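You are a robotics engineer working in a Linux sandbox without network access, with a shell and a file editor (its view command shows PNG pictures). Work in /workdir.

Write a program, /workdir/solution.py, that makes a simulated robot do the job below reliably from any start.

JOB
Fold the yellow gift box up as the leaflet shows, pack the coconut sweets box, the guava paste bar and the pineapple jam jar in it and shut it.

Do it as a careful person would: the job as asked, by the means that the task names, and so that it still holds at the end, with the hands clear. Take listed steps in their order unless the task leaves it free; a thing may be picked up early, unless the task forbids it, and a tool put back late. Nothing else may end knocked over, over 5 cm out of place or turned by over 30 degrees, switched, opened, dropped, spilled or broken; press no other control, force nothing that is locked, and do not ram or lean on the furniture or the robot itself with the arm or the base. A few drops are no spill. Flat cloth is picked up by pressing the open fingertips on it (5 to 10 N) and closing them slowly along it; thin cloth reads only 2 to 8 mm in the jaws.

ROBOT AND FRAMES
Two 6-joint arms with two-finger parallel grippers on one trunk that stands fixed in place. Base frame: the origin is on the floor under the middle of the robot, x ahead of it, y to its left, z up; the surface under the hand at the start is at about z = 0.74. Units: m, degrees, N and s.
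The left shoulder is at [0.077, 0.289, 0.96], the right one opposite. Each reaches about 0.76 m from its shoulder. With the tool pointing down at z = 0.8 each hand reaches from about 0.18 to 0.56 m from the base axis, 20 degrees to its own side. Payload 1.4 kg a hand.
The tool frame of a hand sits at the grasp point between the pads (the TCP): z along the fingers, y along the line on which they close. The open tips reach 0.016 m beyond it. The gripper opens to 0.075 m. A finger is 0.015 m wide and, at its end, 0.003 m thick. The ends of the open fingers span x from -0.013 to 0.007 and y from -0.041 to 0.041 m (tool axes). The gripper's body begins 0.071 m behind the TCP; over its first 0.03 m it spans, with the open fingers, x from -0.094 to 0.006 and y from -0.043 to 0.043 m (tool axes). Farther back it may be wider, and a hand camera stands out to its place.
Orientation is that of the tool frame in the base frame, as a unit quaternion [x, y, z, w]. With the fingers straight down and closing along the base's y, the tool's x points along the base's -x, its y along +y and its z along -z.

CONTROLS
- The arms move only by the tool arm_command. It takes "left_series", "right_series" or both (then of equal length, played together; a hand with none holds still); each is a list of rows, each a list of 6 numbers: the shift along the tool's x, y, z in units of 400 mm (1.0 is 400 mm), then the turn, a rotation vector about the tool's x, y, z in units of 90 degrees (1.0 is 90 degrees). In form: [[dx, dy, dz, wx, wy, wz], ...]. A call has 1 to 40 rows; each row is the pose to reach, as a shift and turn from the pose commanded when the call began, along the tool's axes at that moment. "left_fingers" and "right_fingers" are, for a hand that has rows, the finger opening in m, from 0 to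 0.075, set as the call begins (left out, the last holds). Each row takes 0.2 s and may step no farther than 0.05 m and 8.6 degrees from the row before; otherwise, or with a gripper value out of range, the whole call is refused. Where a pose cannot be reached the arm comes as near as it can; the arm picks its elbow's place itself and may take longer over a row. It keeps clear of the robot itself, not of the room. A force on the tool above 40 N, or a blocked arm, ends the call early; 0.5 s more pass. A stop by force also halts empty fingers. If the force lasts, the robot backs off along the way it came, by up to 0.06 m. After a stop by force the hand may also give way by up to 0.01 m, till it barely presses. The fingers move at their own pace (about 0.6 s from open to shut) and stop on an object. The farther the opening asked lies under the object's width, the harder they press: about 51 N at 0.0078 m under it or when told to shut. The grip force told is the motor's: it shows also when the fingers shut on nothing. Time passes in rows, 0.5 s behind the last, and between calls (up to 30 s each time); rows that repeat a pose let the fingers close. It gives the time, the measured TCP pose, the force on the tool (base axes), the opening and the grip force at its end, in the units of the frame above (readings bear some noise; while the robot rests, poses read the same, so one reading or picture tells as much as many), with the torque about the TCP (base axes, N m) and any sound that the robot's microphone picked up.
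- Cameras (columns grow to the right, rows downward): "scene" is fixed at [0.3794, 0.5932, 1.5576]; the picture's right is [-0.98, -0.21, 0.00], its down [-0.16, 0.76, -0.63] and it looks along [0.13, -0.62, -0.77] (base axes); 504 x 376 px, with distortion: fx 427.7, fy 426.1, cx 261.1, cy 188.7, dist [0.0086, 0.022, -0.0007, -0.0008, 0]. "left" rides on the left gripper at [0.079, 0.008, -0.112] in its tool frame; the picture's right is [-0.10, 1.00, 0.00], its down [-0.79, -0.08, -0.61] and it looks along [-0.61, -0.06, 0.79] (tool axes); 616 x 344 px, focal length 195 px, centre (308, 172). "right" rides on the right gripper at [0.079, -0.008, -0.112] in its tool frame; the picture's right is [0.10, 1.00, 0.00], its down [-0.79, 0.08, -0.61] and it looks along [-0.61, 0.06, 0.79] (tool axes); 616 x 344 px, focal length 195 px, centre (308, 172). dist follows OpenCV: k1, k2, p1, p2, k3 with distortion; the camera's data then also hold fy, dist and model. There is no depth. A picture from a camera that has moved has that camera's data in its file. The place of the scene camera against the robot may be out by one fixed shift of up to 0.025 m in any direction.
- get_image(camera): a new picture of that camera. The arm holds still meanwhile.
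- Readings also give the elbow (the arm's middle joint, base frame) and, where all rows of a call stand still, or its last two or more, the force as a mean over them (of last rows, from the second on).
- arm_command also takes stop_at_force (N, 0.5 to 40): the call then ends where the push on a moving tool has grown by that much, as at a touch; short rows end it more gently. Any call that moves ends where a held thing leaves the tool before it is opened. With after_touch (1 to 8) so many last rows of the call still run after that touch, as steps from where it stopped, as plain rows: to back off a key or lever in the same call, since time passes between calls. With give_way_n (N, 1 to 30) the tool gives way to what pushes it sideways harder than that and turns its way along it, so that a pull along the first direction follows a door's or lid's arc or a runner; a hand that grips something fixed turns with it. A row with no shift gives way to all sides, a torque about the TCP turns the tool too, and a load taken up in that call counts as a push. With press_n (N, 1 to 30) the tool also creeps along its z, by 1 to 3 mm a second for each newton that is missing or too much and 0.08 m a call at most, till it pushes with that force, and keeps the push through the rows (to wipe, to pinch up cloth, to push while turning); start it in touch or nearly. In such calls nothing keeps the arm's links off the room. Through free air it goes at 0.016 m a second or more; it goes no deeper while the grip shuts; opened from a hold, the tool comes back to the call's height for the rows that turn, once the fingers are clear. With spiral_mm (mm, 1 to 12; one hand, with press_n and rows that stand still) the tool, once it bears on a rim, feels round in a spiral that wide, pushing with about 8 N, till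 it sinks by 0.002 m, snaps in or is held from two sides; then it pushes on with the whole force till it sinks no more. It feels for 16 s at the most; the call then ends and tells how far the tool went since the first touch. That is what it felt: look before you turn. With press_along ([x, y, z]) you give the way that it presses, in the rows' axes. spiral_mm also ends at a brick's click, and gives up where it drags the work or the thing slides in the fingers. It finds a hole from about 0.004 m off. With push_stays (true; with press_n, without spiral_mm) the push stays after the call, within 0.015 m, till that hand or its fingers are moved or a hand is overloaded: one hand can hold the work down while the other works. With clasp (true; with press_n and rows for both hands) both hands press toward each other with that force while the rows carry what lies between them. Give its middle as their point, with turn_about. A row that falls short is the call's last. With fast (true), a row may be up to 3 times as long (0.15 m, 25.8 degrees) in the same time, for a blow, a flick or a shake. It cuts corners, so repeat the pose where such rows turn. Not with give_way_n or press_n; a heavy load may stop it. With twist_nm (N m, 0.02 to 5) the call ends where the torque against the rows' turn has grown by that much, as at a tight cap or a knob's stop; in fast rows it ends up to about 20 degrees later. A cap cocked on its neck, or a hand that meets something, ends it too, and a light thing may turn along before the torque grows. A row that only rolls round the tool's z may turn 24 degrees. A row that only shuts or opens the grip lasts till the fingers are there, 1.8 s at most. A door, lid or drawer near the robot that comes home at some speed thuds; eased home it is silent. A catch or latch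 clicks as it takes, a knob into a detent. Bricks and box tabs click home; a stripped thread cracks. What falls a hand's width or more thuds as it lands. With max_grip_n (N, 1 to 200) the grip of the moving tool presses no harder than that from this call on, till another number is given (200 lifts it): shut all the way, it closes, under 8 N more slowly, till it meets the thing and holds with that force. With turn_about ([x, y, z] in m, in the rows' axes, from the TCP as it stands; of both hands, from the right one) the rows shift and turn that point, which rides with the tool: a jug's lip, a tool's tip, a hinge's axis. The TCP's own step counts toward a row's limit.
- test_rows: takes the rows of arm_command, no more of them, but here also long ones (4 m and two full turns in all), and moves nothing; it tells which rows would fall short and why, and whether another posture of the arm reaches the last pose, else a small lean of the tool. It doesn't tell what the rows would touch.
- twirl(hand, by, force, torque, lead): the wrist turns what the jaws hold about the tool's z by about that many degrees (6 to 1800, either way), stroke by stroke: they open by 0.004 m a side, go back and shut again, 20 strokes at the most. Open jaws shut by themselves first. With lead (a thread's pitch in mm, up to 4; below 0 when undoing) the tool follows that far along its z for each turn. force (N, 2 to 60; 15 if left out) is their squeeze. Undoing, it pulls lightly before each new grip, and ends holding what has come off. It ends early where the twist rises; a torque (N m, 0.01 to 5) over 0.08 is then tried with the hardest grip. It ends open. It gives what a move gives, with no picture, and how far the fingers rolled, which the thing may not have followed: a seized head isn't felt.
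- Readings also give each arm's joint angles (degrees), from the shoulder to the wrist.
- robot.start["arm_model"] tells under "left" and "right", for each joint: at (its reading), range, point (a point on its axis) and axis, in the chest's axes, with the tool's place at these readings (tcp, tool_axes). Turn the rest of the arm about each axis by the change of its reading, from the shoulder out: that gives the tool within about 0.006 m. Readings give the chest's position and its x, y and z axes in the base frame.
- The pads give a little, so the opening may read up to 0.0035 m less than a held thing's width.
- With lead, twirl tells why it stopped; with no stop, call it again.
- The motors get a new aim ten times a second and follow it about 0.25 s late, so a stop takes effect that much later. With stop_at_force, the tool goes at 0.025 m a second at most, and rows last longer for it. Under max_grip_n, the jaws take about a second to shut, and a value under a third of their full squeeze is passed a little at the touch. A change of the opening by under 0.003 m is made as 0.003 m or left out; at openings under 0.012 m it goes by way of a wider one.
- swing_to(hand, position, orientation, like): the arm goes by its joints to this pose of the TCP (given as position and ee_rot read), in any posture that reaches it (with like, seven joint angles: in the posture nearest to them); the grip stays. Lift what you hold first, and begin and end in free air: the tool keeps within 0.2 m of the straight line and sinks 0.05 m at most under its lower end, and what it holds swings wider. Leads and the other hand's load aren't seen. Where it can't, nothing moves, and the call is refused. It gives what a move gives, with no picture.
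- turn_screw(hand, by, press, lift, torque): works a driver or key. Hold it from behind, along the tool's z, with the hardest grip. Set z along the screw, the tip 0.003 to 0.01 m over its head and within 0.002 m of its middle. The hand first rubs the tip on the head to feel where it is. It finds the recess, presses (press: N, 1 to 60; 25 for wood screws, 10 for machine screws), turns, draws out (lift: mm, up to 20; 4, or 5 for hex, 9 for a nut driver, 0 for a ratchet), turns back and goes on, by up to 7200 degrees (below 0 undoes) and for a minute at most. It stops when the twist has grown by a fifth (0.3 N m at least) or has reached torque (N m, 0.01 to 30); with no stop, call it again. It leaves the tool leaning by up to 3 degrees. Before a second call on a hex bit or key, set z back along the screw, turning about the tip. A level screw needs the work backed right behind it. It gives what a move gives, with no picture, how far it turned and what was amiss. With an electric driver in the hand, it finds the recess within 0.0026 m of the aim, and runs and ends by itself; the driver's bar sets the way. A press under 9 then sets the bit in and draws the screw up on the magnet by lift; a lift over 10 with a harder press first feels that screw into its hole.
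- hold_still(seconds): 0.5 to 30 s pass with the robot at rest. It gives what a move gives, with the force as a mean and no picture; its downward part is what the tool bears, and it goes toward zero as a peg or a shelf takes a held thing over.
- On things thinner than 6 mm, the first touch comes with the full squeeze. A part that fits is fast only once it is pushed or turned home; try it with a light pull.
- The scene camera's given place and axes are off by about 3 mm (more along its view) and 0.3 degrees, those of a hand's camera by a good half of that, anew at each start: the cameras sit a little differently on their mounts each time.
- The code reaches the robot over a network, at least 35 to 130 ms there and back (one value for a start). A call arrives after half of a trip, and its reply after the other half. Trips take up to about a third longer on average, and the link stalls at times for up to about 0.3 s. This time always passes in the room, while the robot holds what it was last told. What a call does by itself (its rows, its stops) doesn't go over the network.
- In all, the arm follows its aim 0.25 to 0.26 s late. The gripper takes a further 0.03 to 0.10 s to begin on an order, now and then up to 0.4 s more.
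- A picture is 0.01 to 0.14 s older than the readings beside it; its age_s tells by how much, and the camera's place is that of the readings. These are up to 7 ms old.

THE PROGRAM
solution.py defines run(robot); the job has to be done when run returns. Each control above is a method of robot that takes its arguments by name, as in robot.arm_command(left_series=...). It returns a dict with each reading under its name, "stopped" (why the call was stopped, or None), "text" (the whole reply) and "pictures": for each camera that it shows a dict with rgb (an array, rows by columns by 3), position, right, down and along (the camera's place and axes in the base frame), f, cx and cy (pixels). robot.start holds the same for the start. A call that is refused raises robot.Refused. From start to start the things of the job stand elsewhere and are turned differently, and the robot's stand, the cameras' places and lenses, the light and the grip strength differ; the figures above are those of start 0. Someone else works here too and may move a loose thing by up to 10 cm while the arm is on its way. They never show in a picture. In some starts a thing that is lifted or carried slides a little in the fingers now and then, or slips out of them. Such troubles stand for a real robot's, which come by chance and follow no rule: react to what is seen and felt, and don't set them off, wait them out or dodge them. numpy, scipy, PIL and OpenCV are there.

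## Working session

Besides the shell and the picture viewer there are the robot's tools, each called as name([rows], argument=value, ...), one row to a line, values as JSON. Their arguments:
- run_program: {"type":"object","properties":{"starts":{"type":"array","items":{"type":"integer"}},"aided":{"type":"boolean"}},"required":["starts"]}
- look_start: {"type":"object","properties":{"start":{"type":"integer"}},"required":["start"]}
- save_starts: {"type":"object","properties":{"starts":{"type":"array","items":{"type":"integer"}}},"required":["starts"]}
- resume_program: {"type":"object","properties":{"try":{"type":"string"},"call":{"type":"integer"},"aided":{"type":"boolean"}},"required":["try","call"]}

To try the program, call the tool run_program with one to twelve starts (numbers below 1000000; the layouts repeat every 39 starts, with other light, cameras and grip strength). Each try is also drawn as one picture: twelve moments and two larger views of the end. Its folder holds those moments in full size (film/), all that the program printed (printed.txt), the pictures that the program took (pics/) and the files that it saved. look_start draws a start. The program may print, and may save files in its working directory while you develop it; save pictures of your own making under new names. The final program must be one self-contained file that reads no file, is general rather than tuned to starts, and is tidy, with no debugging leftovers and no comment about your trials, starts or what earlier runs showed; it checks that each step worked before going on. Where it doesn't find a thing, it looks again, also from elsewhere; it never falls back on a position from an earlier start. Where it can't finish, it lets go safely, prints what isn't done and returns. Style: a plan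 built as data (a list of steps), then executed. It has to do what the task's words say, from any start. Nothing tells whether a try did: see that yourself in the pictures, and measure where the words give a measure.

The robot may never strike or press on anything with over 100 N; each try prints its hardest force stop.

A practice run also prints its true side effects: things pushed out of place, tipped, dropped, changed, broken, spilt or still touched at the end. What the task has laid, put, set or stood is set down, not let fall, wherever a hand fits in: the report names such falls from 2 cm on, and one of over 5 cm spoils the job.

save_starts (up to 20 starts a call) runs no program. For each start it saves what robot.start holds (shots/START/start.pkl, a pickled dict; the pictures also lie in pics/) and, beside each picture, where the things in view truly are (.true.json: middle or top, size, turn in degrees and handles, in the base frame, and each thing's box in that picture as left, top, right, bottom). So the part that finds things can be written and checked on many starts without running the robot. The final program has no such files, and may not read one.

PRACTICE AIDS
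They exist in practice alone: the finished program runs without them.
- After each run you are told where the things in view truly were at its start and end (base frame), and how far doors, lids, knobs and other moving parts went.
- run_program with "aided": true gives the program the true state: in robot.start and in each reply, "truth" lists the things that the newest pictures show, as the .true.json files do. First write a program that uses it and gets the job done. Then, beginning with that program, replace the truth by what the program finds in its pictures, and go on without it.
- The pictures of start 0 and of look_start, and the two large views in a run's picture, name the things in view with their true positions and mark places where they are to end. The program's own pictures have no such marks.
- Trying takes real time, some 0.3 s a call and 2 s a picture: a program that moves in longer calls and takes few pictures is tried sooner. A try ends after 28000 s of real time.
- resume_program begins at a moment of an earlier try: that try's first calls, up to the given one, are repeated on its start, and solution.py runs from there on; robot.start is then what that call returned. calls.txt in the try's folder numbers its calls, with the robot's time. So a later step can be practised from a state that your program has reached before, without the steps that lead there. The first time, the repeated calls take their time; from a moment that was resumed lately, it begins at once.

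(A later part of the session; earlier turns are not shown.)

```bash
cd /workdir && wc -l new/* && cat nmk
```

```text
  115 new/a_geom.py
   96 new/b_blank.py
  242 new/c_see.py
  203 new/d_arm.py
  258 new/e_job.py
  300 new/f_fold.py
  119 new/g_pack.py
   90 new/h_shut.py
   74 new/i_plan.py
   91 new/z_dev.py
 1588 total
#!/bin/bash
# ./nmk "last=3,run='070_start1',first=2" : dev build;  ./nmk final : tidy build
cd /workdir
if [ "$1" = final ]; then cat new/[a-y]_*.py > solution.py; else (cat new/*.py; echo "def run(robot): dev_run(robot,$1)") > solution.py; fi
python3 -m py_compile solution.py; date
python3 - "$1" <<'P'
import sys,re,pickle
m=re.search(r"run='(\w+)',first=(\d+)",sys.argv[1])
if m: print('resume',m[1],pickle.load(open(f'/workdir/runs/{m[1]}/marks.pkl','rb'))[int(m[2])][0])
P
```

```bash
cd /workdir && cat new/a_geom* new/b_blank*
```

```text
"""Folds a flat gift box with two arms, packs three sweets in it and shuts it.

Poses are 4 x 4 matrices in the base frame, in metres. The box's own frame has u toward the lid, v to its left
and z up; places on the box are written in millimetres and all angles in degrees.
"""
from collections import namedtuple
from contextlib import suppress

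import cv2
import numpy as np
from numpy.linalg import inv, norm
from scipy.ndimage import map_coordinates
from scipy.optimize import least_squares
from scipy.spatial.transform import Rotation

HANDS = ("left", "right")
OTHER = {"left": "right", "right": "left"}
SIGN = {"left": 1, "right": -1}
TABLE = 0.74


class Trouble(Exception):
    """A step can't be carried on as it was begun."""


# ------------------------------------------------------------------ geometry

def unit(v):
    v = np.asarray(v, float)
    return v / (norm(v, axis=-1, keepdims=True) + 1e-12)


def cs(degrees):
    return np.cos(np.radians(degrees)), np.sin(np.radians(degrees))


def way(degrees):
    """Direction in a frame's x-z plane."""
    return np.insert(cs(degrees), 1, 0)


def spin(vector):
    return cv2.Rodrigues(np.array(vector, float))[0]


def rot(axis, degrees):
    axis = np.eye(3)["xyz".index(axis)] if isinstance(axis, str) else axis
    return spin(np.radians(degrees) * unit(axis))


def rotvec(R):
    return Rotation.from_matrix(R[:3, :3]).as_rotvec()


def pose(position=(0, 0, 0), R=np.eye(3)):
    T = np.eye(4)
    T[:3, :3], T[:3, 3] = R, position
    return T


def shift(x=0, y=0, z=0):
    return pose(np.array([x, y, z]) / 1000)


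def twist(x):
    return pose(x[:3], spin(x[3:6]))


def apply(T, points):
    return np.asarray(points) @ T[:3, :3].T + T[:3, 3]


def between(A, B, s):
    return pose(A[:3, 3] + s * (B[:3, 3] - A[:3, 3]), A[:3, :3] @ spin(s * rotvec(A[:3, :3].T @ B[:3, :3])))


def gap(A, B):
    """Distance (mm) and turn between two poses."""
    return 1000 * norm(A[:3, 3] - B[:3, 3]), np.degrees(norm(rotvec(A[:3, :3].T @ B[:3, :3])))


def place(x, y, yaw):
    """Pose of something that lies on the table."""
    return pose((x / 1000, y / 1000, TABLE), rot("z", yaw))


def planar(T):
    return np.array([1000 * T[0, 3], 1000 * T[1, 3], np.degrees(np.arctan2(T[1, 0], T[0, 0]))])


def aim(at, fingers, camera, side=0.0):
    """Hand pose with the fingertips at a place (mm). With side, it is the tip that lies so far along the tool's y."""
    z = unit(fingers)
    y = unit(np.cross(z, camera))
    R = np.stack([np.cross(y, z), y, z], 1)
    return pose((np.array(at) - R @ (0, side, 16)) / 1000, R)


def poke(at, lean, heading, camera):
    """Hand pose with the fingers leaning toward one heading and the camera standing out toward another."""
    R = rot("z", heading) @ rot("y", -lean)
    return aim(at, R @ (0, 0, -1), R @ rot("z", camera - heading) @ (1, 0, 0))


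def polar(r, angle, along=0.0, off=0.0):
    """Point in a crease's frame, on a flap that stands at an angle; off is toward the flap's outer face."""
    return r * way(angle) + off * way(angle - 90) + (0, along, 0)


def jaws(angle, r, along, slant=0.0, camera=1, off=0.0, tilt=None, side=0.0):
    """Hand pose in a crease's frame: the fingers lie in the flap's plane, or at tilt, and point at the crease."""
    R = rot("y", -(angle if tilt is None else tilt)) @ rot("z", slant)
    return aim(polar(r, angle, along, off), R @ (-1, 0, 0), R @ (0, camera, 0), side)


# ------------------------------------------------------------------ the blank

CARD = 2.7
CURLS = ((0, 0), (28, 30), (55, 60))
LOCKED = (90, 83, 97)
Panel = namedtuple("Panel", "parent crease outward outline")


def cut_blank():
    """Every panel with its parent, a point on its crease, the way from there into it, and its outline."""
    def both_halves(half):
        return half + [(u, -v) for u, v in half[::-1]]

    def arc(u, v, r, first, last, count):
        return [(u + r * cs(a)[0], v + r * cs(a)[1]) for a in np.linspace(first, last, count)]

    ear = [(60, 95), (104.5, 95), (103.5, 122), (91, 147), (63, 147), (60, 143.5)]
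    inner = [(54, 156.2), (51, 206), (39.5, 206), (39, 209), (20, 209), (19.5, 206)]
    wing = [(109, 87.3), (208, 87.3), (194.5, 129.5), (156, 129.5), (135, 117), (119, 104), (111, 94)]
    panels = {
        "base": Panel(None, None, None, both_halves([(-56.5, 98.2), (56.5, 98.2)])),
        "front": Panel("base", (-56.5, 0), (-1, 0), both_halves([(-56.5, 95), (-107, 95)] + arc(-107, 0, 11, 90, 15, 4))),
        "back": Panel("base", (56.5, 0), (1, 0), both_halves([(56.5, 95), (107.5, 95)])),
        "lid": Panel("back", (107.5, 0), (1, 0), both_halves([(107.5, 87.3), (216, 87.3)])),
        "tuck": Panel("lid", (216, 0), (1, 0), both_halves([(216, 82.5)] + arc(238.5, 60.5, 22, 90, 0, 5))),
    }
    for side, s in SIGN.items():
        for name, parent, v, outline in (
                ("front ear", "front", 95, [(-u, v) for u, v in ear]),
                ("back ear", "back", 95, ear),
                ("outer", "base", 98.2, [(-57, 98.2), (57, 98.2), (57, 149.3), (-57, 149.3)]),
                ("top", side + " outer", 149.3, [(-54, 149.3), (54, 149.3), (54, 156.2), (-54, 156.2)]),
                ("inner", side + " top", 156.2, inner + [(-u, v) for u, v in inner[::-1]]),
                ("wing", "lid", 87.3, wing)):
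            panels[f"{side} {name}"] = Panel(parent, (0, s * v), (0, s), [(u, s * v) for u, v in outline])
    return panels


PANELS = cut_blank()


def panel_poses(angle):
    """How each panel has moved from where it lay in the flat blank."""
    poses = {"base": np.eye(4)}
    for name, panel in list(PANELS.items())[1:]:
        pivot = np.array([*panel.crease, CARD / 2]) / 1000
        R = rot((panel.outward[1], -panel.outward[0], 0), angle.get(name, 0))
        poses[name] = poses[panel.parent] @ pose(pivot - R @ pivot, R)
    return poses


def side_wall(side, outer, top, inner):
    return {side + " outer": outer, side + " top": top, side + " inner": inner}


def crease_frame(name, angle):
    """Frame of a panel's crease in the box: x where the panel would lie unfolded, y along the crease."""
    panel = PANELS[name]
    heading = np.degrees(np.arctan2(panel.outward[1], panel.outward[0]))
    return panel_poses(angle)[panel.parent] @ shift(*panel.crease, CARD / 2) @ pose(R=rot("z", heading))


def carried_by(name, parent):
    return name is not None and (name == parent or carried_by(PANELS[name].parent, parent))


def rim_points(outline, spacing=5):
    """Points (m) along a panel's outline on its lower face, and the outline's direction there."""
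    points, tangents = [], []
    for a, b in zip(np.array(outline), np.roll(outline, -1, 0)):
        count = max(1, round(norm(b - a) / spacing))
        points += [(*(a + (b - a) * (k + 0.5) / count), 0) for k in range(count)]
        tangents += [(*unit(b - a), 0)] * count
    return np.array(points) / 1000, np.array(tangents)


def face_points(outline, spacing=14):
    """Points (m) spread evenly over a panel."""
    grid = np.mgrid[-280:281:spacing, -280:281:spacing].reshape(2, -1).T + 0.5
    inside = [(u, v, CARD / 2) for u, v in grid if cv2.pointPolygonTest(np.float32(outline), (u, v), False) > 0]
    return np.reshape(inside, (-1, 3)) / 1000


FACES = {name: face_points(panel.outline) for name, panel in PANELS.items()}
RIMS = {name: rim_points(panel.outline) for name, panel in PANELS.items()}
RIM_PANEL = np.concatenate([[name] * len(rim[0]) for name, rim in RIMS.items()])


def rims(box, angle):
    """The rim points of all panels in the base frame: on the lower and upper faces, and their directions."""
    poses = [(box @ T, RIMS[name]) for name, T in panel_poses(angle).items()]
    lower = np.concatenate([apply(T, rim[0]) for T, rim in poses])
    upper = np.concatenate([apply(T, rim[0] + (0, 0, CARD / 1000)) for T, rim in poses])
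    return lower, upper, np.concatenate([rim[1] @ T[:3, :3].T for T, rim in poses])
```

```bash
cd /workdir && cat new/c_see.py new/d_arm.py
```

```text
# ------------------------------------------------------------------ seeing

def camera_pose(picture):
    axes = np.array([picture["right"], picture["down"], picture["along"]]).T
    return pose(picture["position"], Rotation.from_matrix(axes).as_matrix())


def sample(image, pixels, order=1):
    return map_coordinates(image, [pixels[..., 1], pixels[..., 0]], order=order, mode="constant")


class View:
    """A picture, its camera's pose, how far (mm, degrees) that pose may be out, and the hulls of the arms."""

    def __init__(self, picture, T, doubt, hulls):
        self.picture, self.given, self.T = picture, T, T
        self.doubt = np.repeat([doubt[0] / 1000, np.radians(doubt[1])], 3)
        self.rgb = picture["rgb"].astype(np.float32)
        red, green, blue = smooth = np.moveaxis(cv2.GaussianBlur(self.rgb, (0, 0), 0.7), -1, 0)
        ink = cv2.morphologyEx(np.log(green + 8), cv2.MORPH_BLACKHAT, np.ones((9, 9)))
        self.shades, self.free = [*np.log(smooth + 8), cv2.GaussianBlur(ink, (0, 0), 2)], ~self.cover(hulls)
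        self.yellow = self.rgb[..., :2].mean(-1) - self.rgb[..., 2]
        self.card = ((green - blue) > 0.36 * (green + blue + 12)) & (green > 0.55 * red)
        self.bare = ~self.card & self.free
        self.other = self.bare & (np.maximum(red, green) > 70)
        self.vote = self.card - 1.0 * self.other

    def project(self, points):
        """Pixels of points, and whether they lie before the camera."""
        c, local = self.picture, apply(inv(self.T), points)
        x, y = np.moveaxis(local[..., :2] / np.maximum(local[..., 2:], 0.01), -1, 0)
        if "dist" in c:
            k1, k2, p1, p2, k3 = c["dist"]
            r2 = x * x + y * y
            scale = 1 + r2 * (k1 + r2 * (k2 + r2 * k3))
            x, y = (x * scale + 2 * p1 * x * y + p2 * (r2 + 2 * x * x), y * scale + p1 * (r2 + 2 * y * y) + 2 * p2 * x * y)
        return np.stack([c["cx"] - 0.5 + c["f"] * x, c["cy"] - 0.5 + c.get("fy", c["f"]) * y], -1), local[..., 2] > 0.02

    def shades_at(self, points):
        """Logarithms of the colours at points, with the darkness of fine print there, and whether they are in sight."""
        pixels, ahead = self.project(points)
        return np.stack([sample(shade, pixels) for shade in self.shades], -1), sample(self.free, pixels, 0) & ahead

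    def cover(self, hulls):
        """The pixels that convex bodies would cover."""
        mask = np.zeros(self.rgb.shape[:2], np.uint8)
        for pixels, ahead in map(self.project, hulls):
            if ahead.sum() > 2:
                cv2.fillConvexPoly(mask, cv2.convexHull(np.round(np.clip(pixels[ahead], -4000, 4000)).astype(np.int32)), 1)
        return mask > 0

    def silhouette(self, lower, upper):
        """The pixels that the box would cover."""
        mask = np.zeros(self.card.shape, np.uint8)
        for face in (lower, upper):
            pixels, ahead = self.project(face)
            pixels = np.round(np.clip(pixels, -4000, 4000) * 8).astype(np.int32)
            for name in PANELS:
                outline = pixels[(RIM_PANEL == name) & ahead]
                if len(outline) > 2:
                    cv2.fillPoly(mask, [outline], 1, shift=3)
        return cv2.morphologyEx(mask, cv2.MORPH_CLOSE, np.ones((3, 3), np.uint8))

    def edges(self, lower, upper, tangents, reach):
        """Match the box's silhouette to the yellow's edge, within reach (m).

        Gives the rim points that found an edge, their places, how their pixels move outward as they move,
        how far outward the edge lies, and how many rim points were in plain sight."""
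        mask = self.silhouette(lower, upper)
        (low, ahead), high = self.project(lower), self.project(upper)[0]
        normals = unit(self.project(lower + tangents * 0.001)[0] - low) @ ((0, 1), (-1, 0))
        middle = (low + high) / 2
        beyond = 2.5 + np.abs(np.sum((high - low) * normals, 1, keepdims=True)) / 2
        normals *= np.where(sample(mask, middle + normals * beyond, 0), -1, 1)[:, None]
        outer = np.sum((high - low) * normals, 1, keepdims=True) > 0
        points, pixels = np.where(outer, upper, lower), np.where(outer, high, low)
        inside = np.all((pixels > 6) & (pixels < np.array(mask.shape[::-1]) - 7), 1)
        bare = [sample(mask, pixels + normals * step, 0) for step in (-3, 2, 5)]
        k = np.flatnonzero(ahead & inside & (bare[0] > 0) & (bare[1] + bare[2] == 0))
        points, pixels, normals = points[k], pixels[k], normals[k]

        span = np.clip(reach * self.picture["f"] / norm(points - self.T[:3, 3], axis=1), 2, 40)
        steps = np.linspace(-1, 1, 41) * span[:, None]
        line = pixels[:, None] + steps[..., None] * normals[:, None]
        out = normals[:, None]
        fall = sample(self.yellow, line - 0.8 * out) - sample(self.yellow, line + 0.8 * out)
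        fall *= sample(self.card, line - 2.5 * out, 0) & sample(self.other, line + 3 * out, 0)
        best = np.argmax(fall * (1 - 0.5 * np.linspace(-1, 1, 41) ** 2), 1)
        found = fall[np.arange(len(k)), best] > 10
        slopes = np.stack([np.sum((self.project(points + 1e-4 * e)[0] - pixels) * normals, 1) for e in np.eye(3)], 1) / 1e-4
        in_sight = np.all([sample(self.card | self.other, pixels + normals * step, 0) for step in (-3, 3)], 0)
        return k[found], points[found], slopes[found], steps[np.arange(len(k)), best][found], in_sight.sum()


def fit_box(views, box, angle, loose={}, reaches=(24, 16, 10, 6, 4, 3, 3), doubt=(30, 10)):
    """Fit the box's place, the loose creases and the cameras' small errors to the silhouettes in all views.

    Loose tells by how much each such crease may have turned. Gives the place, the angles, and the numbers
    of rim points that agree and that were in sight."""
    start, own = dict(angle), 3 + len(loose)
    for view in views:
        view.T = view.given
    spread = np.concatenate([[doubt[0] / 1000] * 2, np.radians([doubt[1], *loose.values()])] + [v.doubt for v in views])
    moved = [np.array([carried_by(name, crease) for name in RIM_PANEL]) for crease in loose]
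    x, origin = np.zeros(len(spread)), planar(box)
    for reach in reaches:
        shape, rows, misses, in_sight = rims(box, angle), [], [], 0
        creases = [box @ crease_frame(name, angle) for name in loose]
        for i, view in enumerate(views):
            k, points, slopes, miss, count = view.edges(*shape, reach / 1000)
            row = np.zeros((len(k), len(x)))
            row[:, :2], row[:, 2] = slopes[:, :2], np.cross(points - box[:3, 3], slopes)[:, 2]
            for j, crease in enumerate(creases):
                row[:, 3 + j] = -np.cross(points - crease[:3, 3], slopes) @ crease[:3, 1] * moved[j][k]
            R = view.T[:3, :3]
            row[:, own + 6 * i:own + 6 * i + 6] = -np.c_[slopes @ R, np.cross(points - view.T[:3, 3], slopes) @ R]
            rows.append(row)
            misses.append(miss)
            in_sight += count
        J, miss, step = np.concatenate(rows), np.concatenate(misses), np.zeros(len(x))
        for scale in (reach / 2, reach / 3, reach / 4, reach / 5):
            weight = 1 / (scale ** 2 + (miss - J @ step) ** 2) / 4
            step = np.linalg.solve(J.T * weight @ J + np.diag(spread ** -2.0), J.T @ (weight * miss) - x / spread ** 2)
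        x += step
        box = place(*(origin + np.r_[1000 * x[:2], np.degrees(x[2])]))
        angle = {**start, **{name: start[name] + np.degrees(x[3 + j]) for j, name in enumerate(loose)}}
        for i, view in enumerate(views):
            view.T = view.given @ twist(x[own + 6 * i:])
    return box, angle, int(np.sum(np.abs(miss - J @ step) < 1.2)), int(in_sight)


def search_box(views, near, angle, far, turn):
    """The place, up to so far from an expected one, at which most of the box falls on yellow."""
    points = np.concatenate([apply(T, FACES[name]) for name, T in panel_poses(angle).items()])
    best, votes = planar(near), [cv2.blur(view.vote, (3, 3)) for view in views]
    for view in views:
        view.T = view.given
    for far, turn, every, degrees in ((far, turn, 15, 5), (12, 4, 4, 2)):
        shifts, yaws = every * np.arange(-(far // every), far // every + 1), np.arange(-turn, turn + 1, degrees)
        grid = np.stack(np.meshgrid(shifts, shifts, [0]), -1).reshape(-1, 3)
        scores = np.zeros((len(yaws), len(grid)))
        for i, yaw in enumerate(yaws):
            spots = apply(place(*(best + (0, 0, yaw))), points) + grid[:, None] / 1000
            for view, vote in zip(views, votes):
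                pixels, ahead = view.project(spots)
                scores[i] += np.sum(sample(vote, pixels, 0) * ahead, 1)
        i, j = np.unravel_index(np.argmax(scores), scores.shape)
        best = best + grid[j] + (0, 0, yaws[i])
    return place(*best)


def scan_crease(views, box, angle, name):
    """The angles, with one crease set anew, that explain the pictures best. A side wall may also be curled or locked."""
    def score(option):
        shape = rims(box, option)[:2]
        return sum(np.sum(view.vote[view.silhouette(*shape) > 0]) for view in views) - 0.3 * abs(option[name] - angle[name])

    options = [{name: a} for a in np.arange(0, 126, 5.0)]
    if name.endswith("outer"):
        side = name.split()[0]
        options = [side_wall(side, a, *curl) for a in np.arange(0, 91, 5.0) for curl in CURLS] + [side_wall(side, *LOCKED)]
    return max(({**angle, **option} for option in options), key=score)


# A thing to pack: its size; its top's colour (red and blue against green), how far that may differ, and how much
# dark print the top bears; and its place along the box.
Good = namedtuple("Good", "name size colour spread ink slot")
COCONUT = Good("coconut sweets box", (72, 42, 30), (0.10, -0.17), (0.13, 0.11), 0.05, 53)
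GUAVA = Good("guava paste bar", (72, 36, 24), (0.62, -0.15), (0.25, 0.15), 0, 1)
JAR = Good("pineapple jam jar", (43, 43, 39), (0.3, -1.1), (0.2, 0.65), 0, -52)


def foot_of(good):
    """Points round a thing's foot, and the outward directions there."""
    corners = [cs(a) for a in range(0, 360, 18)] if good is JAR else [(1, 1), (-1, 1), (-1, -1), (1, -1)]
    points, tangents = rim_points(np.multiply(corners, good.size[:2]) / 2, 9)
    return points, np.cross(tangents, (0, 0, 1))


def placed(poses, points):
    return np.einsum("nij,mj->nmi", poses[:, :3, :3], points) + poses[:, None, :3, 3]


def top_match(view, good, poses):
    """How well, from 0 to 1, the picture shows a thing's colour and print where each pose has its top."""
    foot = foot_of(good)[0]
    shades, seen = view.shades_at(placed(poses, np.r_[0.8 * foot[::2], 0.4 * foot[::2]] + (0, 0, good.size[2] / 1000)))
    colour = np.exp(-0.5 * np.sum(((shades[..., :3:2] - shades[..., 1:2] - good.colour) / good.spread) ** 2, -1))
    colour *= seen & (shades.max(-1) > 4)
    ink = np.mean(colour * np.minimum(shades[..., 3], 0.2), 1)
    return np.minimum(0.25 + colour.mean(1), 1) * np.minimum((ink + 0.001) / (good.ink + 0.001), 1)


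def edge_match(view, good, poses, across):
    """How well, from 0 to 1, the picture shows edges that run round a thing's top and foot in each pose."""
    def contrast(direction):
        ends = [foot + s * across / 1000 * direction for s in (-1, 1)]
        (one, one_seen), (two, two_seen) = (view.shades_at(placed(poses, np.r_[end + up, end])) for end in ends)
        return np.sum((one - two)[..., :3] ** 2, -1), one_seen & two_seen

    (foot, outward), up = foot_of(good), np.array([0, 0, good.size[2] / 1000])
    facing = np.sum((placed(poses, foot + outward) - placed(poses, foot)) * (view.given[:3, 3] - placed(poses, foot)), -1) > 0
    (step, seen), along = contrast(outward), contrast(np.cross(outward, (0, 0, 1)))[0]
    support = np.where(seen, np.maximum(step - along, 0) / (step + along + 0.015), 0.2)
    return np.average(support, 1, np.c_[np.ones(facing.shape), 0.6 * facing])


def varied(T, far, every, rises, turns):
    """Poses on a grid around one."""
    shifts = every * np.arange(-(far // every), far // every + 1)
    grid = np.stack(np.meshgrid(shifts, shifts, rises), -1).reshape(-1, 3) / 1000
    poses = np.repeat([pose(T[:3, 3], rot("z", turn) @ T[:3, :3]) for turn in turns], len(grid), 0)
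    poses[:, :3, 3] += np.tile(grid, (len(turns), 1))
    return poses


def fit_good(views, good, T):
    """The pose near a given one that explains all views best, and how well it explains the last of them."""
    for far, every, across in ((3, 3, 3), (3, 1.5, 2), (1, 1, 1.5)):
        poses = varied(T, far, every, (-every, 0, every), [0] if good is JAR else np.arange(-2, 3) * every)
        poses = poses[np.abs(poses[:, 2, 3] - TABLE - 0.005) < 0.007]
        scores = [edge_match(view, good, poses, across) * top_match(view, good, poses) for view in views]
        best = np.argmax(np.sum(scores, 0))
        T = poses[best]
    return T, scores[-1][best]


def search_good(view, good, near, far):
    """A thing's likeliest pose up to so far from a place, and how well it explains the picture."""
    poses = varied(near, far, 4, [0], [0])
    if good is not JAR:
        middle = good._replace(size=(30, 30, good.size[2]))
        poses = poses[np.argsort(-top_match(view, middle, poses))[:400]]
        poses = np.concatenate([poses @ pose(R=rot("z", turn)) for turn in range(0, 180, 10)])
    scores, found = edge_match(view, good, poses, 3) * top_match(view, good, poses), []
    for _ in range(5):
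        best = poses[np.argmax(scores)]
        found.append(fit_good([view], good, best))
        scores[norm(poses - best, axis=1)[:, 3] < 0.008] = 0
    return max(found, key=lambda pair: pair[1])


# ------------------------------------------------------------------ the arms

JOINTS = [0, 1, 3, 4, 5, 6]
FRICTION = np.radians([0.31, 1.2, 0.85, 0.70, 0.74, 0.68])
STIFFNESS = np.array([80.0, 80.0, 80.0, 11.0, 10.0, 10.0])
PLAY = np.radians([0.18, 0.0, 0.0, 0.0, 0.06, 0.08])
ERROR_SPREAD = np.r_[np.radians([0.7, 1, 1, 2, 2, 2, 0.7, 0.5]), [0.002] * 3, [0.003] * 3, [0.004] * 3]
TIP = np.array([0.0, 0.0, 0.016])
NO_PUSH = (0, 0, 0)
CUBE = np.array([(x, y, z) for x in (-1, 1) for y in (-1, 1) for z in (-1, 1)])
FINGER = np.array([(x, y, z) for z, back, thick in ((17, -7, 4), (-52, -80, 24)) for x in (back, 8) for y in (-2, thick)])


class Arm:
    """One arm's kinematics, with the errors of its joints, its camera's mount and its shoulder's place."""

    def __init__(self, start, hand):
        model = start["arm_model"][hand]
        chest = pose(start["chest position"], np.array(start["chest axes"]).T)
        self.hand = hand
        self.q0 = np.radians(model["at"])[JOINTS]
        self.limits = np.radians(model["range"])[JOINTS]
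        self.points = apply(chest, np.array(model["point"])[JOINTS])
        self.axes = unit(np.array(model["axis"])[JOINTS] @ chest[:3, :3].T)
        self.home = chest @ pose(model["tcp"], Rotation.from_matrix(np.array(model["tool_axes"]).T).as_matrix())
        self.errors, self.heading, self.push = np.zeros(len(ERROR_SPREAD)), np.zeros(6), np.zeros(3)
        self.read(start)
        self.command, self.goal = self.chain(self.q)[0], self.pose()
        self.mount = inv(self.command) @ camera_pose(start["pictures"][hand])

    def chain(self, q):
        """The tool's pose, and each joint's place and axis."""
        R, t = np.eye(3), np.zeros(3)
        points, axes = np.empty((6, 3)), np.empty((6, 3))
        for i in range(6):
            points[i], axes[i] = R @ self.points[i] + t, R @ self.axes[i]
            R = R @ spin(self.axes[i] * (q[i] - self.q0[i]))
            t = points[i] - R @ self.points[i]
        return pose(t, R) @ self.home, points, axes

    def solve(self, goal, q):
        """Joint angles for a pose, and how many degrees they keep from their limits (negative: out of reach)."""
        q = np.array(q, float)
        for _ in range(40):
            T, points, axes = self.chain(q)
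            miss = np.r_[goal[:3, 3] - T[:3, 3], rotvec(goal[:3, :3] @ T[:3, :3].T)]
            if np.abs(miss).max() < 3e-5:
                q = (q - self.limits.mean(1) + np.pi) % (2 * np.pi) - np.pi + self.limits.mean(1)
                return q, self.leeway(q)
            J = np.vstack([np.cross(axes, T[:3, 3] - points).T, axes.T])
            dq = np.linalg.solve(J.T @ J + 1e-5 * np.eye(6), J.T @ miss)
            q += dq * min(1.0, 0.3 / np.abs(dq).max())
        return q, -180

    def leeway(self, q):
        return np.degrees(min(*(q - self.limits[:, 0]), *(self.limits[:, 1] - q), q[2] - np.radians(12)))

    def read(self, reply):
        T = pose(reply[self.hand + "_position"], Rotation.from_quat(reply[self.hand + "_ee_rot"]).as_matrix())
        self.q = self.solve(T, np.radians(reply[self.hand + "_joint angles"])[JOINTS])[0]
        self.width = 1000 * reply[self.hand + "_gripper_width"]

    def bias(self, q, heading):
        """How far the links stand from the motors' readings: offsets, play and the wrist's sag."""
        T, points, axes = self.chain(q)
        load = np.sum(np.cross(apply(T, (-0.04, 0, -0.1)) - points[3:5], (0, 0, -9.0)) * axes[3:5], axis=1)
        return self.errors[:6] - PLAY * heading + np.r_[0, 0, 0, (self.errors[6:8] + (0.008, 0)) * load, 0]

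    def links(self):
        return self.q + self.bias(self.q, self.heading)

    def pose(self, links=None):
        """The tool's true pose."""
        return pose(self.errors[14:]) @ self.chain(self.links() if links is None else links)[0]

    def lag(self):
        """How far (mm) the tool has stayed behind its goal."""
        return gap(self.pose(), self.goal)[0]

    def reach(self, goal, links):
        """The links' angles for a true pose, and their leeway."""
        return self.solve(pose(-self.errors[14:]) @ goal, links)

    def camera(self, q, heading):
        return self.pose(q + self.bias(q, heading)) @ self.mount @ twist(self.errors[8:14])

    def hulls(self):
        """Sets of points whose convex hulls cover the arm."""
        T = self.pose()
        joints = [*self.chain(self.links())[1][1:], apply(T, (-0.044, 0, -0.11))]
        links = [np.r_[a + 0.04 * CUBE, b + 0.04 * CUBE] for a, b in zip(joints, joints[1:])]
        hand = [(FINGER + (0, self.width / 2, 0)) * (1, s, 1) for s in (1, -1)] + [CUBE * (53, 44, 16) - (46, 0, 70)]
        return links + [apply(T, part / 1000) for part in hand]

    def commands(self, goals, pushes):
        """Commanded poses that make the tool follow true poses, and push, despite the joints' friction and give."""
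        q, heading, links, commands = self.q.copy(), self.heading.copy(), self.links(), []
        for goal, push in zip(goals, pushes):
            links, leeway = self.reach(goal, links)
            wanted = links - self.bias(links - self.errors[:6], heading)
            moving = np.abs(wanted - q) > np.radians(0.1)
            heading, q = np.where(moving, np.sign(wanted - q), heading), np.where(moving, wanted, q)
            _, points, axes = self.chain(q)
            target = q + FRICTION * heading + np.sum(np.cross(apply(goal, TIP) - points, push) * axes, axis=1) / STIFFNESS
            if leeway < -90 or self.leeway(target) < -4:
                raise Trouble(f"the {self.hand} arm can't reach {np.round(goal[:3, 3], 3)}")
            commands.append(self.chain(np.clip(target, self.limits[:, 0] + 0.01, self.limits[:, 1] - 0.01))[0])
        return commands, heading

    def route(self, goal):
        """Poses that lead to a goal with all joints turning evenly."""
        links = self.reach(self.goal, self.links())[0]
        end = max((self.reach(goal, q) for q in (links, self.q0)), key=lambda found: found[1])[0]
        return [self.pose(links + s * (end - links)) for s in np.linspace(0, 1, 7)[1:-1]] + [goal]


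def in_step(paths, step, turn):
    """Cut the hands' paths, which have equally many poses, into steps of limited length (mm) and turn."""
    cut = {hand: [] for hand in paths}
    for i in range(1, min(map(len, paths.values()))):
        count = int(np.max([np.divide(gap(*path[i - 1:i + 1]), (step, turn)) for path in paths.values()])) + 1
        for hand, path in paths.items():
            cut[hand] += [between(path[i - 1], path[i], (k + 1) / count) for k in range(count)]
    return cut


class Rig:
    """Both arms, the cameras and the link to the robot."""

    def __init__(self, robot):
        self.robot, self.reply, self.clicks = robot, robot.start, 0
        self.arm = {hand: Arm(robot.start, hand) for hand in HANDS}
        self.scene = camera_pose(robot.start["pictures"]["scene"])

    def call(self, control, **arguments):
        try:
            self.reply = getattr(self.robot, control)(**arguments)
        except self.robot.Refused as refusal:
            raise Trouble(f"the robot refused: {refusal}") from None
        self.clicks += self.reply["text"].count("click")
        for arm in self.arm.values():
            arm.read(self.reply)

    def wait(self, seconds):
        self.call("hold_still", seconds=seconds)

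    def view(self, camera, doubt=(1.5, 0.25)):
        picture = self.robot.get_image(camera=camera)["pictures"][camera]
        arm = self.arm.get(camera)
        T = arm.camera(arm.q, arm.heading) if arm else self.scene
        hulls = [hull for other in self.arm.values() for hull in other.hulls()[5 * (other is arm):]]
        return View(picture, T, doubt, hulls)

    def move(self, paths, openings=None, pushes=None, step=25, turn=5, hold=1, load=0, **options):
        """Take the hands through true poses together, setting their openings (mm) and pushes (N) on the way.

        Load is the least opening at which a carried thing counts as still held."""
        count = max(map(len, paths.values()))
        goals = in_step({h: [self.arm[h].goal] + p + p[-1:] * (count - len(p)) for h, p in paths.items()}, step, turn)
        pushes = {hand: np.array((pushes or {}).get(hand, self.arm[hand].push), float) for hand in paths}
        options.update({hand + "_fingers": float(np.clip(mm, 0, 75)) / 1000 for hand, mm in (openings or {}).items()})
        for _ in range(4):
            if self.follow(goals, pushes, hold, options):
                return
            stopped = self.reply["stopped"] or "out of reach"
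            self.resync(paths)
            if "left the tool" not in stopped or any(self.arm[hand].width < load - 1 for hand in paths):
                break
            misses = [[gap(self.arm[hand].goal, T) for T in path] for hand, path in goals.items()]
            goals = {hand: path[np.argmin(np.sum(misses, (0, 2))):] for hand, path in goals.items()}
        raise Trouble(f"the move was stopped: {stopped}")

    def follow(self, goals, pushes, hold, options):
        plans = {h: self.arm[h].commands(p, np.linspace(self.arm[h].push, pushes[h], len(p) + 1)[1:]) for h, p in goals.items()}
        rows = in_step({hand: [self.arm[hand].command] + plan[0] + plan[0][-1:] * hold for hand, plan in plans.items()}, 48, 8.3)
        for hand in goals:
            arm = self.arm[hand]
            arm.goal, arm.heading, arm.push = goals[hand][-1], plans[hand][1], pushes[hand]
        while all(rows.values()):
            steps = {hand: [inv(self.arm[hand].command) @ T for T in part[:40]] for hand, part in rows.items()}
            count = min(next((i for i, D in enumerate(part) if norm(rotvec(D)) > 2.7), len(part)) for part in steps.values())
            series = {hand + "_series": [np.r_[D[:3, 3] / 0.4, rotvec(D) / (np.pi / 2)].tolist() for D in part[:count]]
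                      for hand, part in steps.items()}
            self.call("arm_command", **series, **options)
            if self.reply["stopped"] or "out of reach" in self.reply["text"]:
                return False
            for hand, part in rows.items():
                self.arm[hand].command, rows[hand] = part[count - 1], part[count:]
        return True

    def resync(self, moved):
        """Rows count from the commanded poses, which a stop leaves uncertain: set them to where the hands are."""
        for hand, arm in self.arm.items():
            arm.command, arm.push, now = arm.chain(arm.q)[0], np.zeros(3), self.reply
            if hand in moved:
                try:
                    self.call("swing_to", hand=hand, position=now[hand + "_position"], orientation=now[hand + "_ee_rot"],
                              like=now[hand + "_joint angles"])
                except Trouble:
                    pass
                arm.goal = arm.pose()
```

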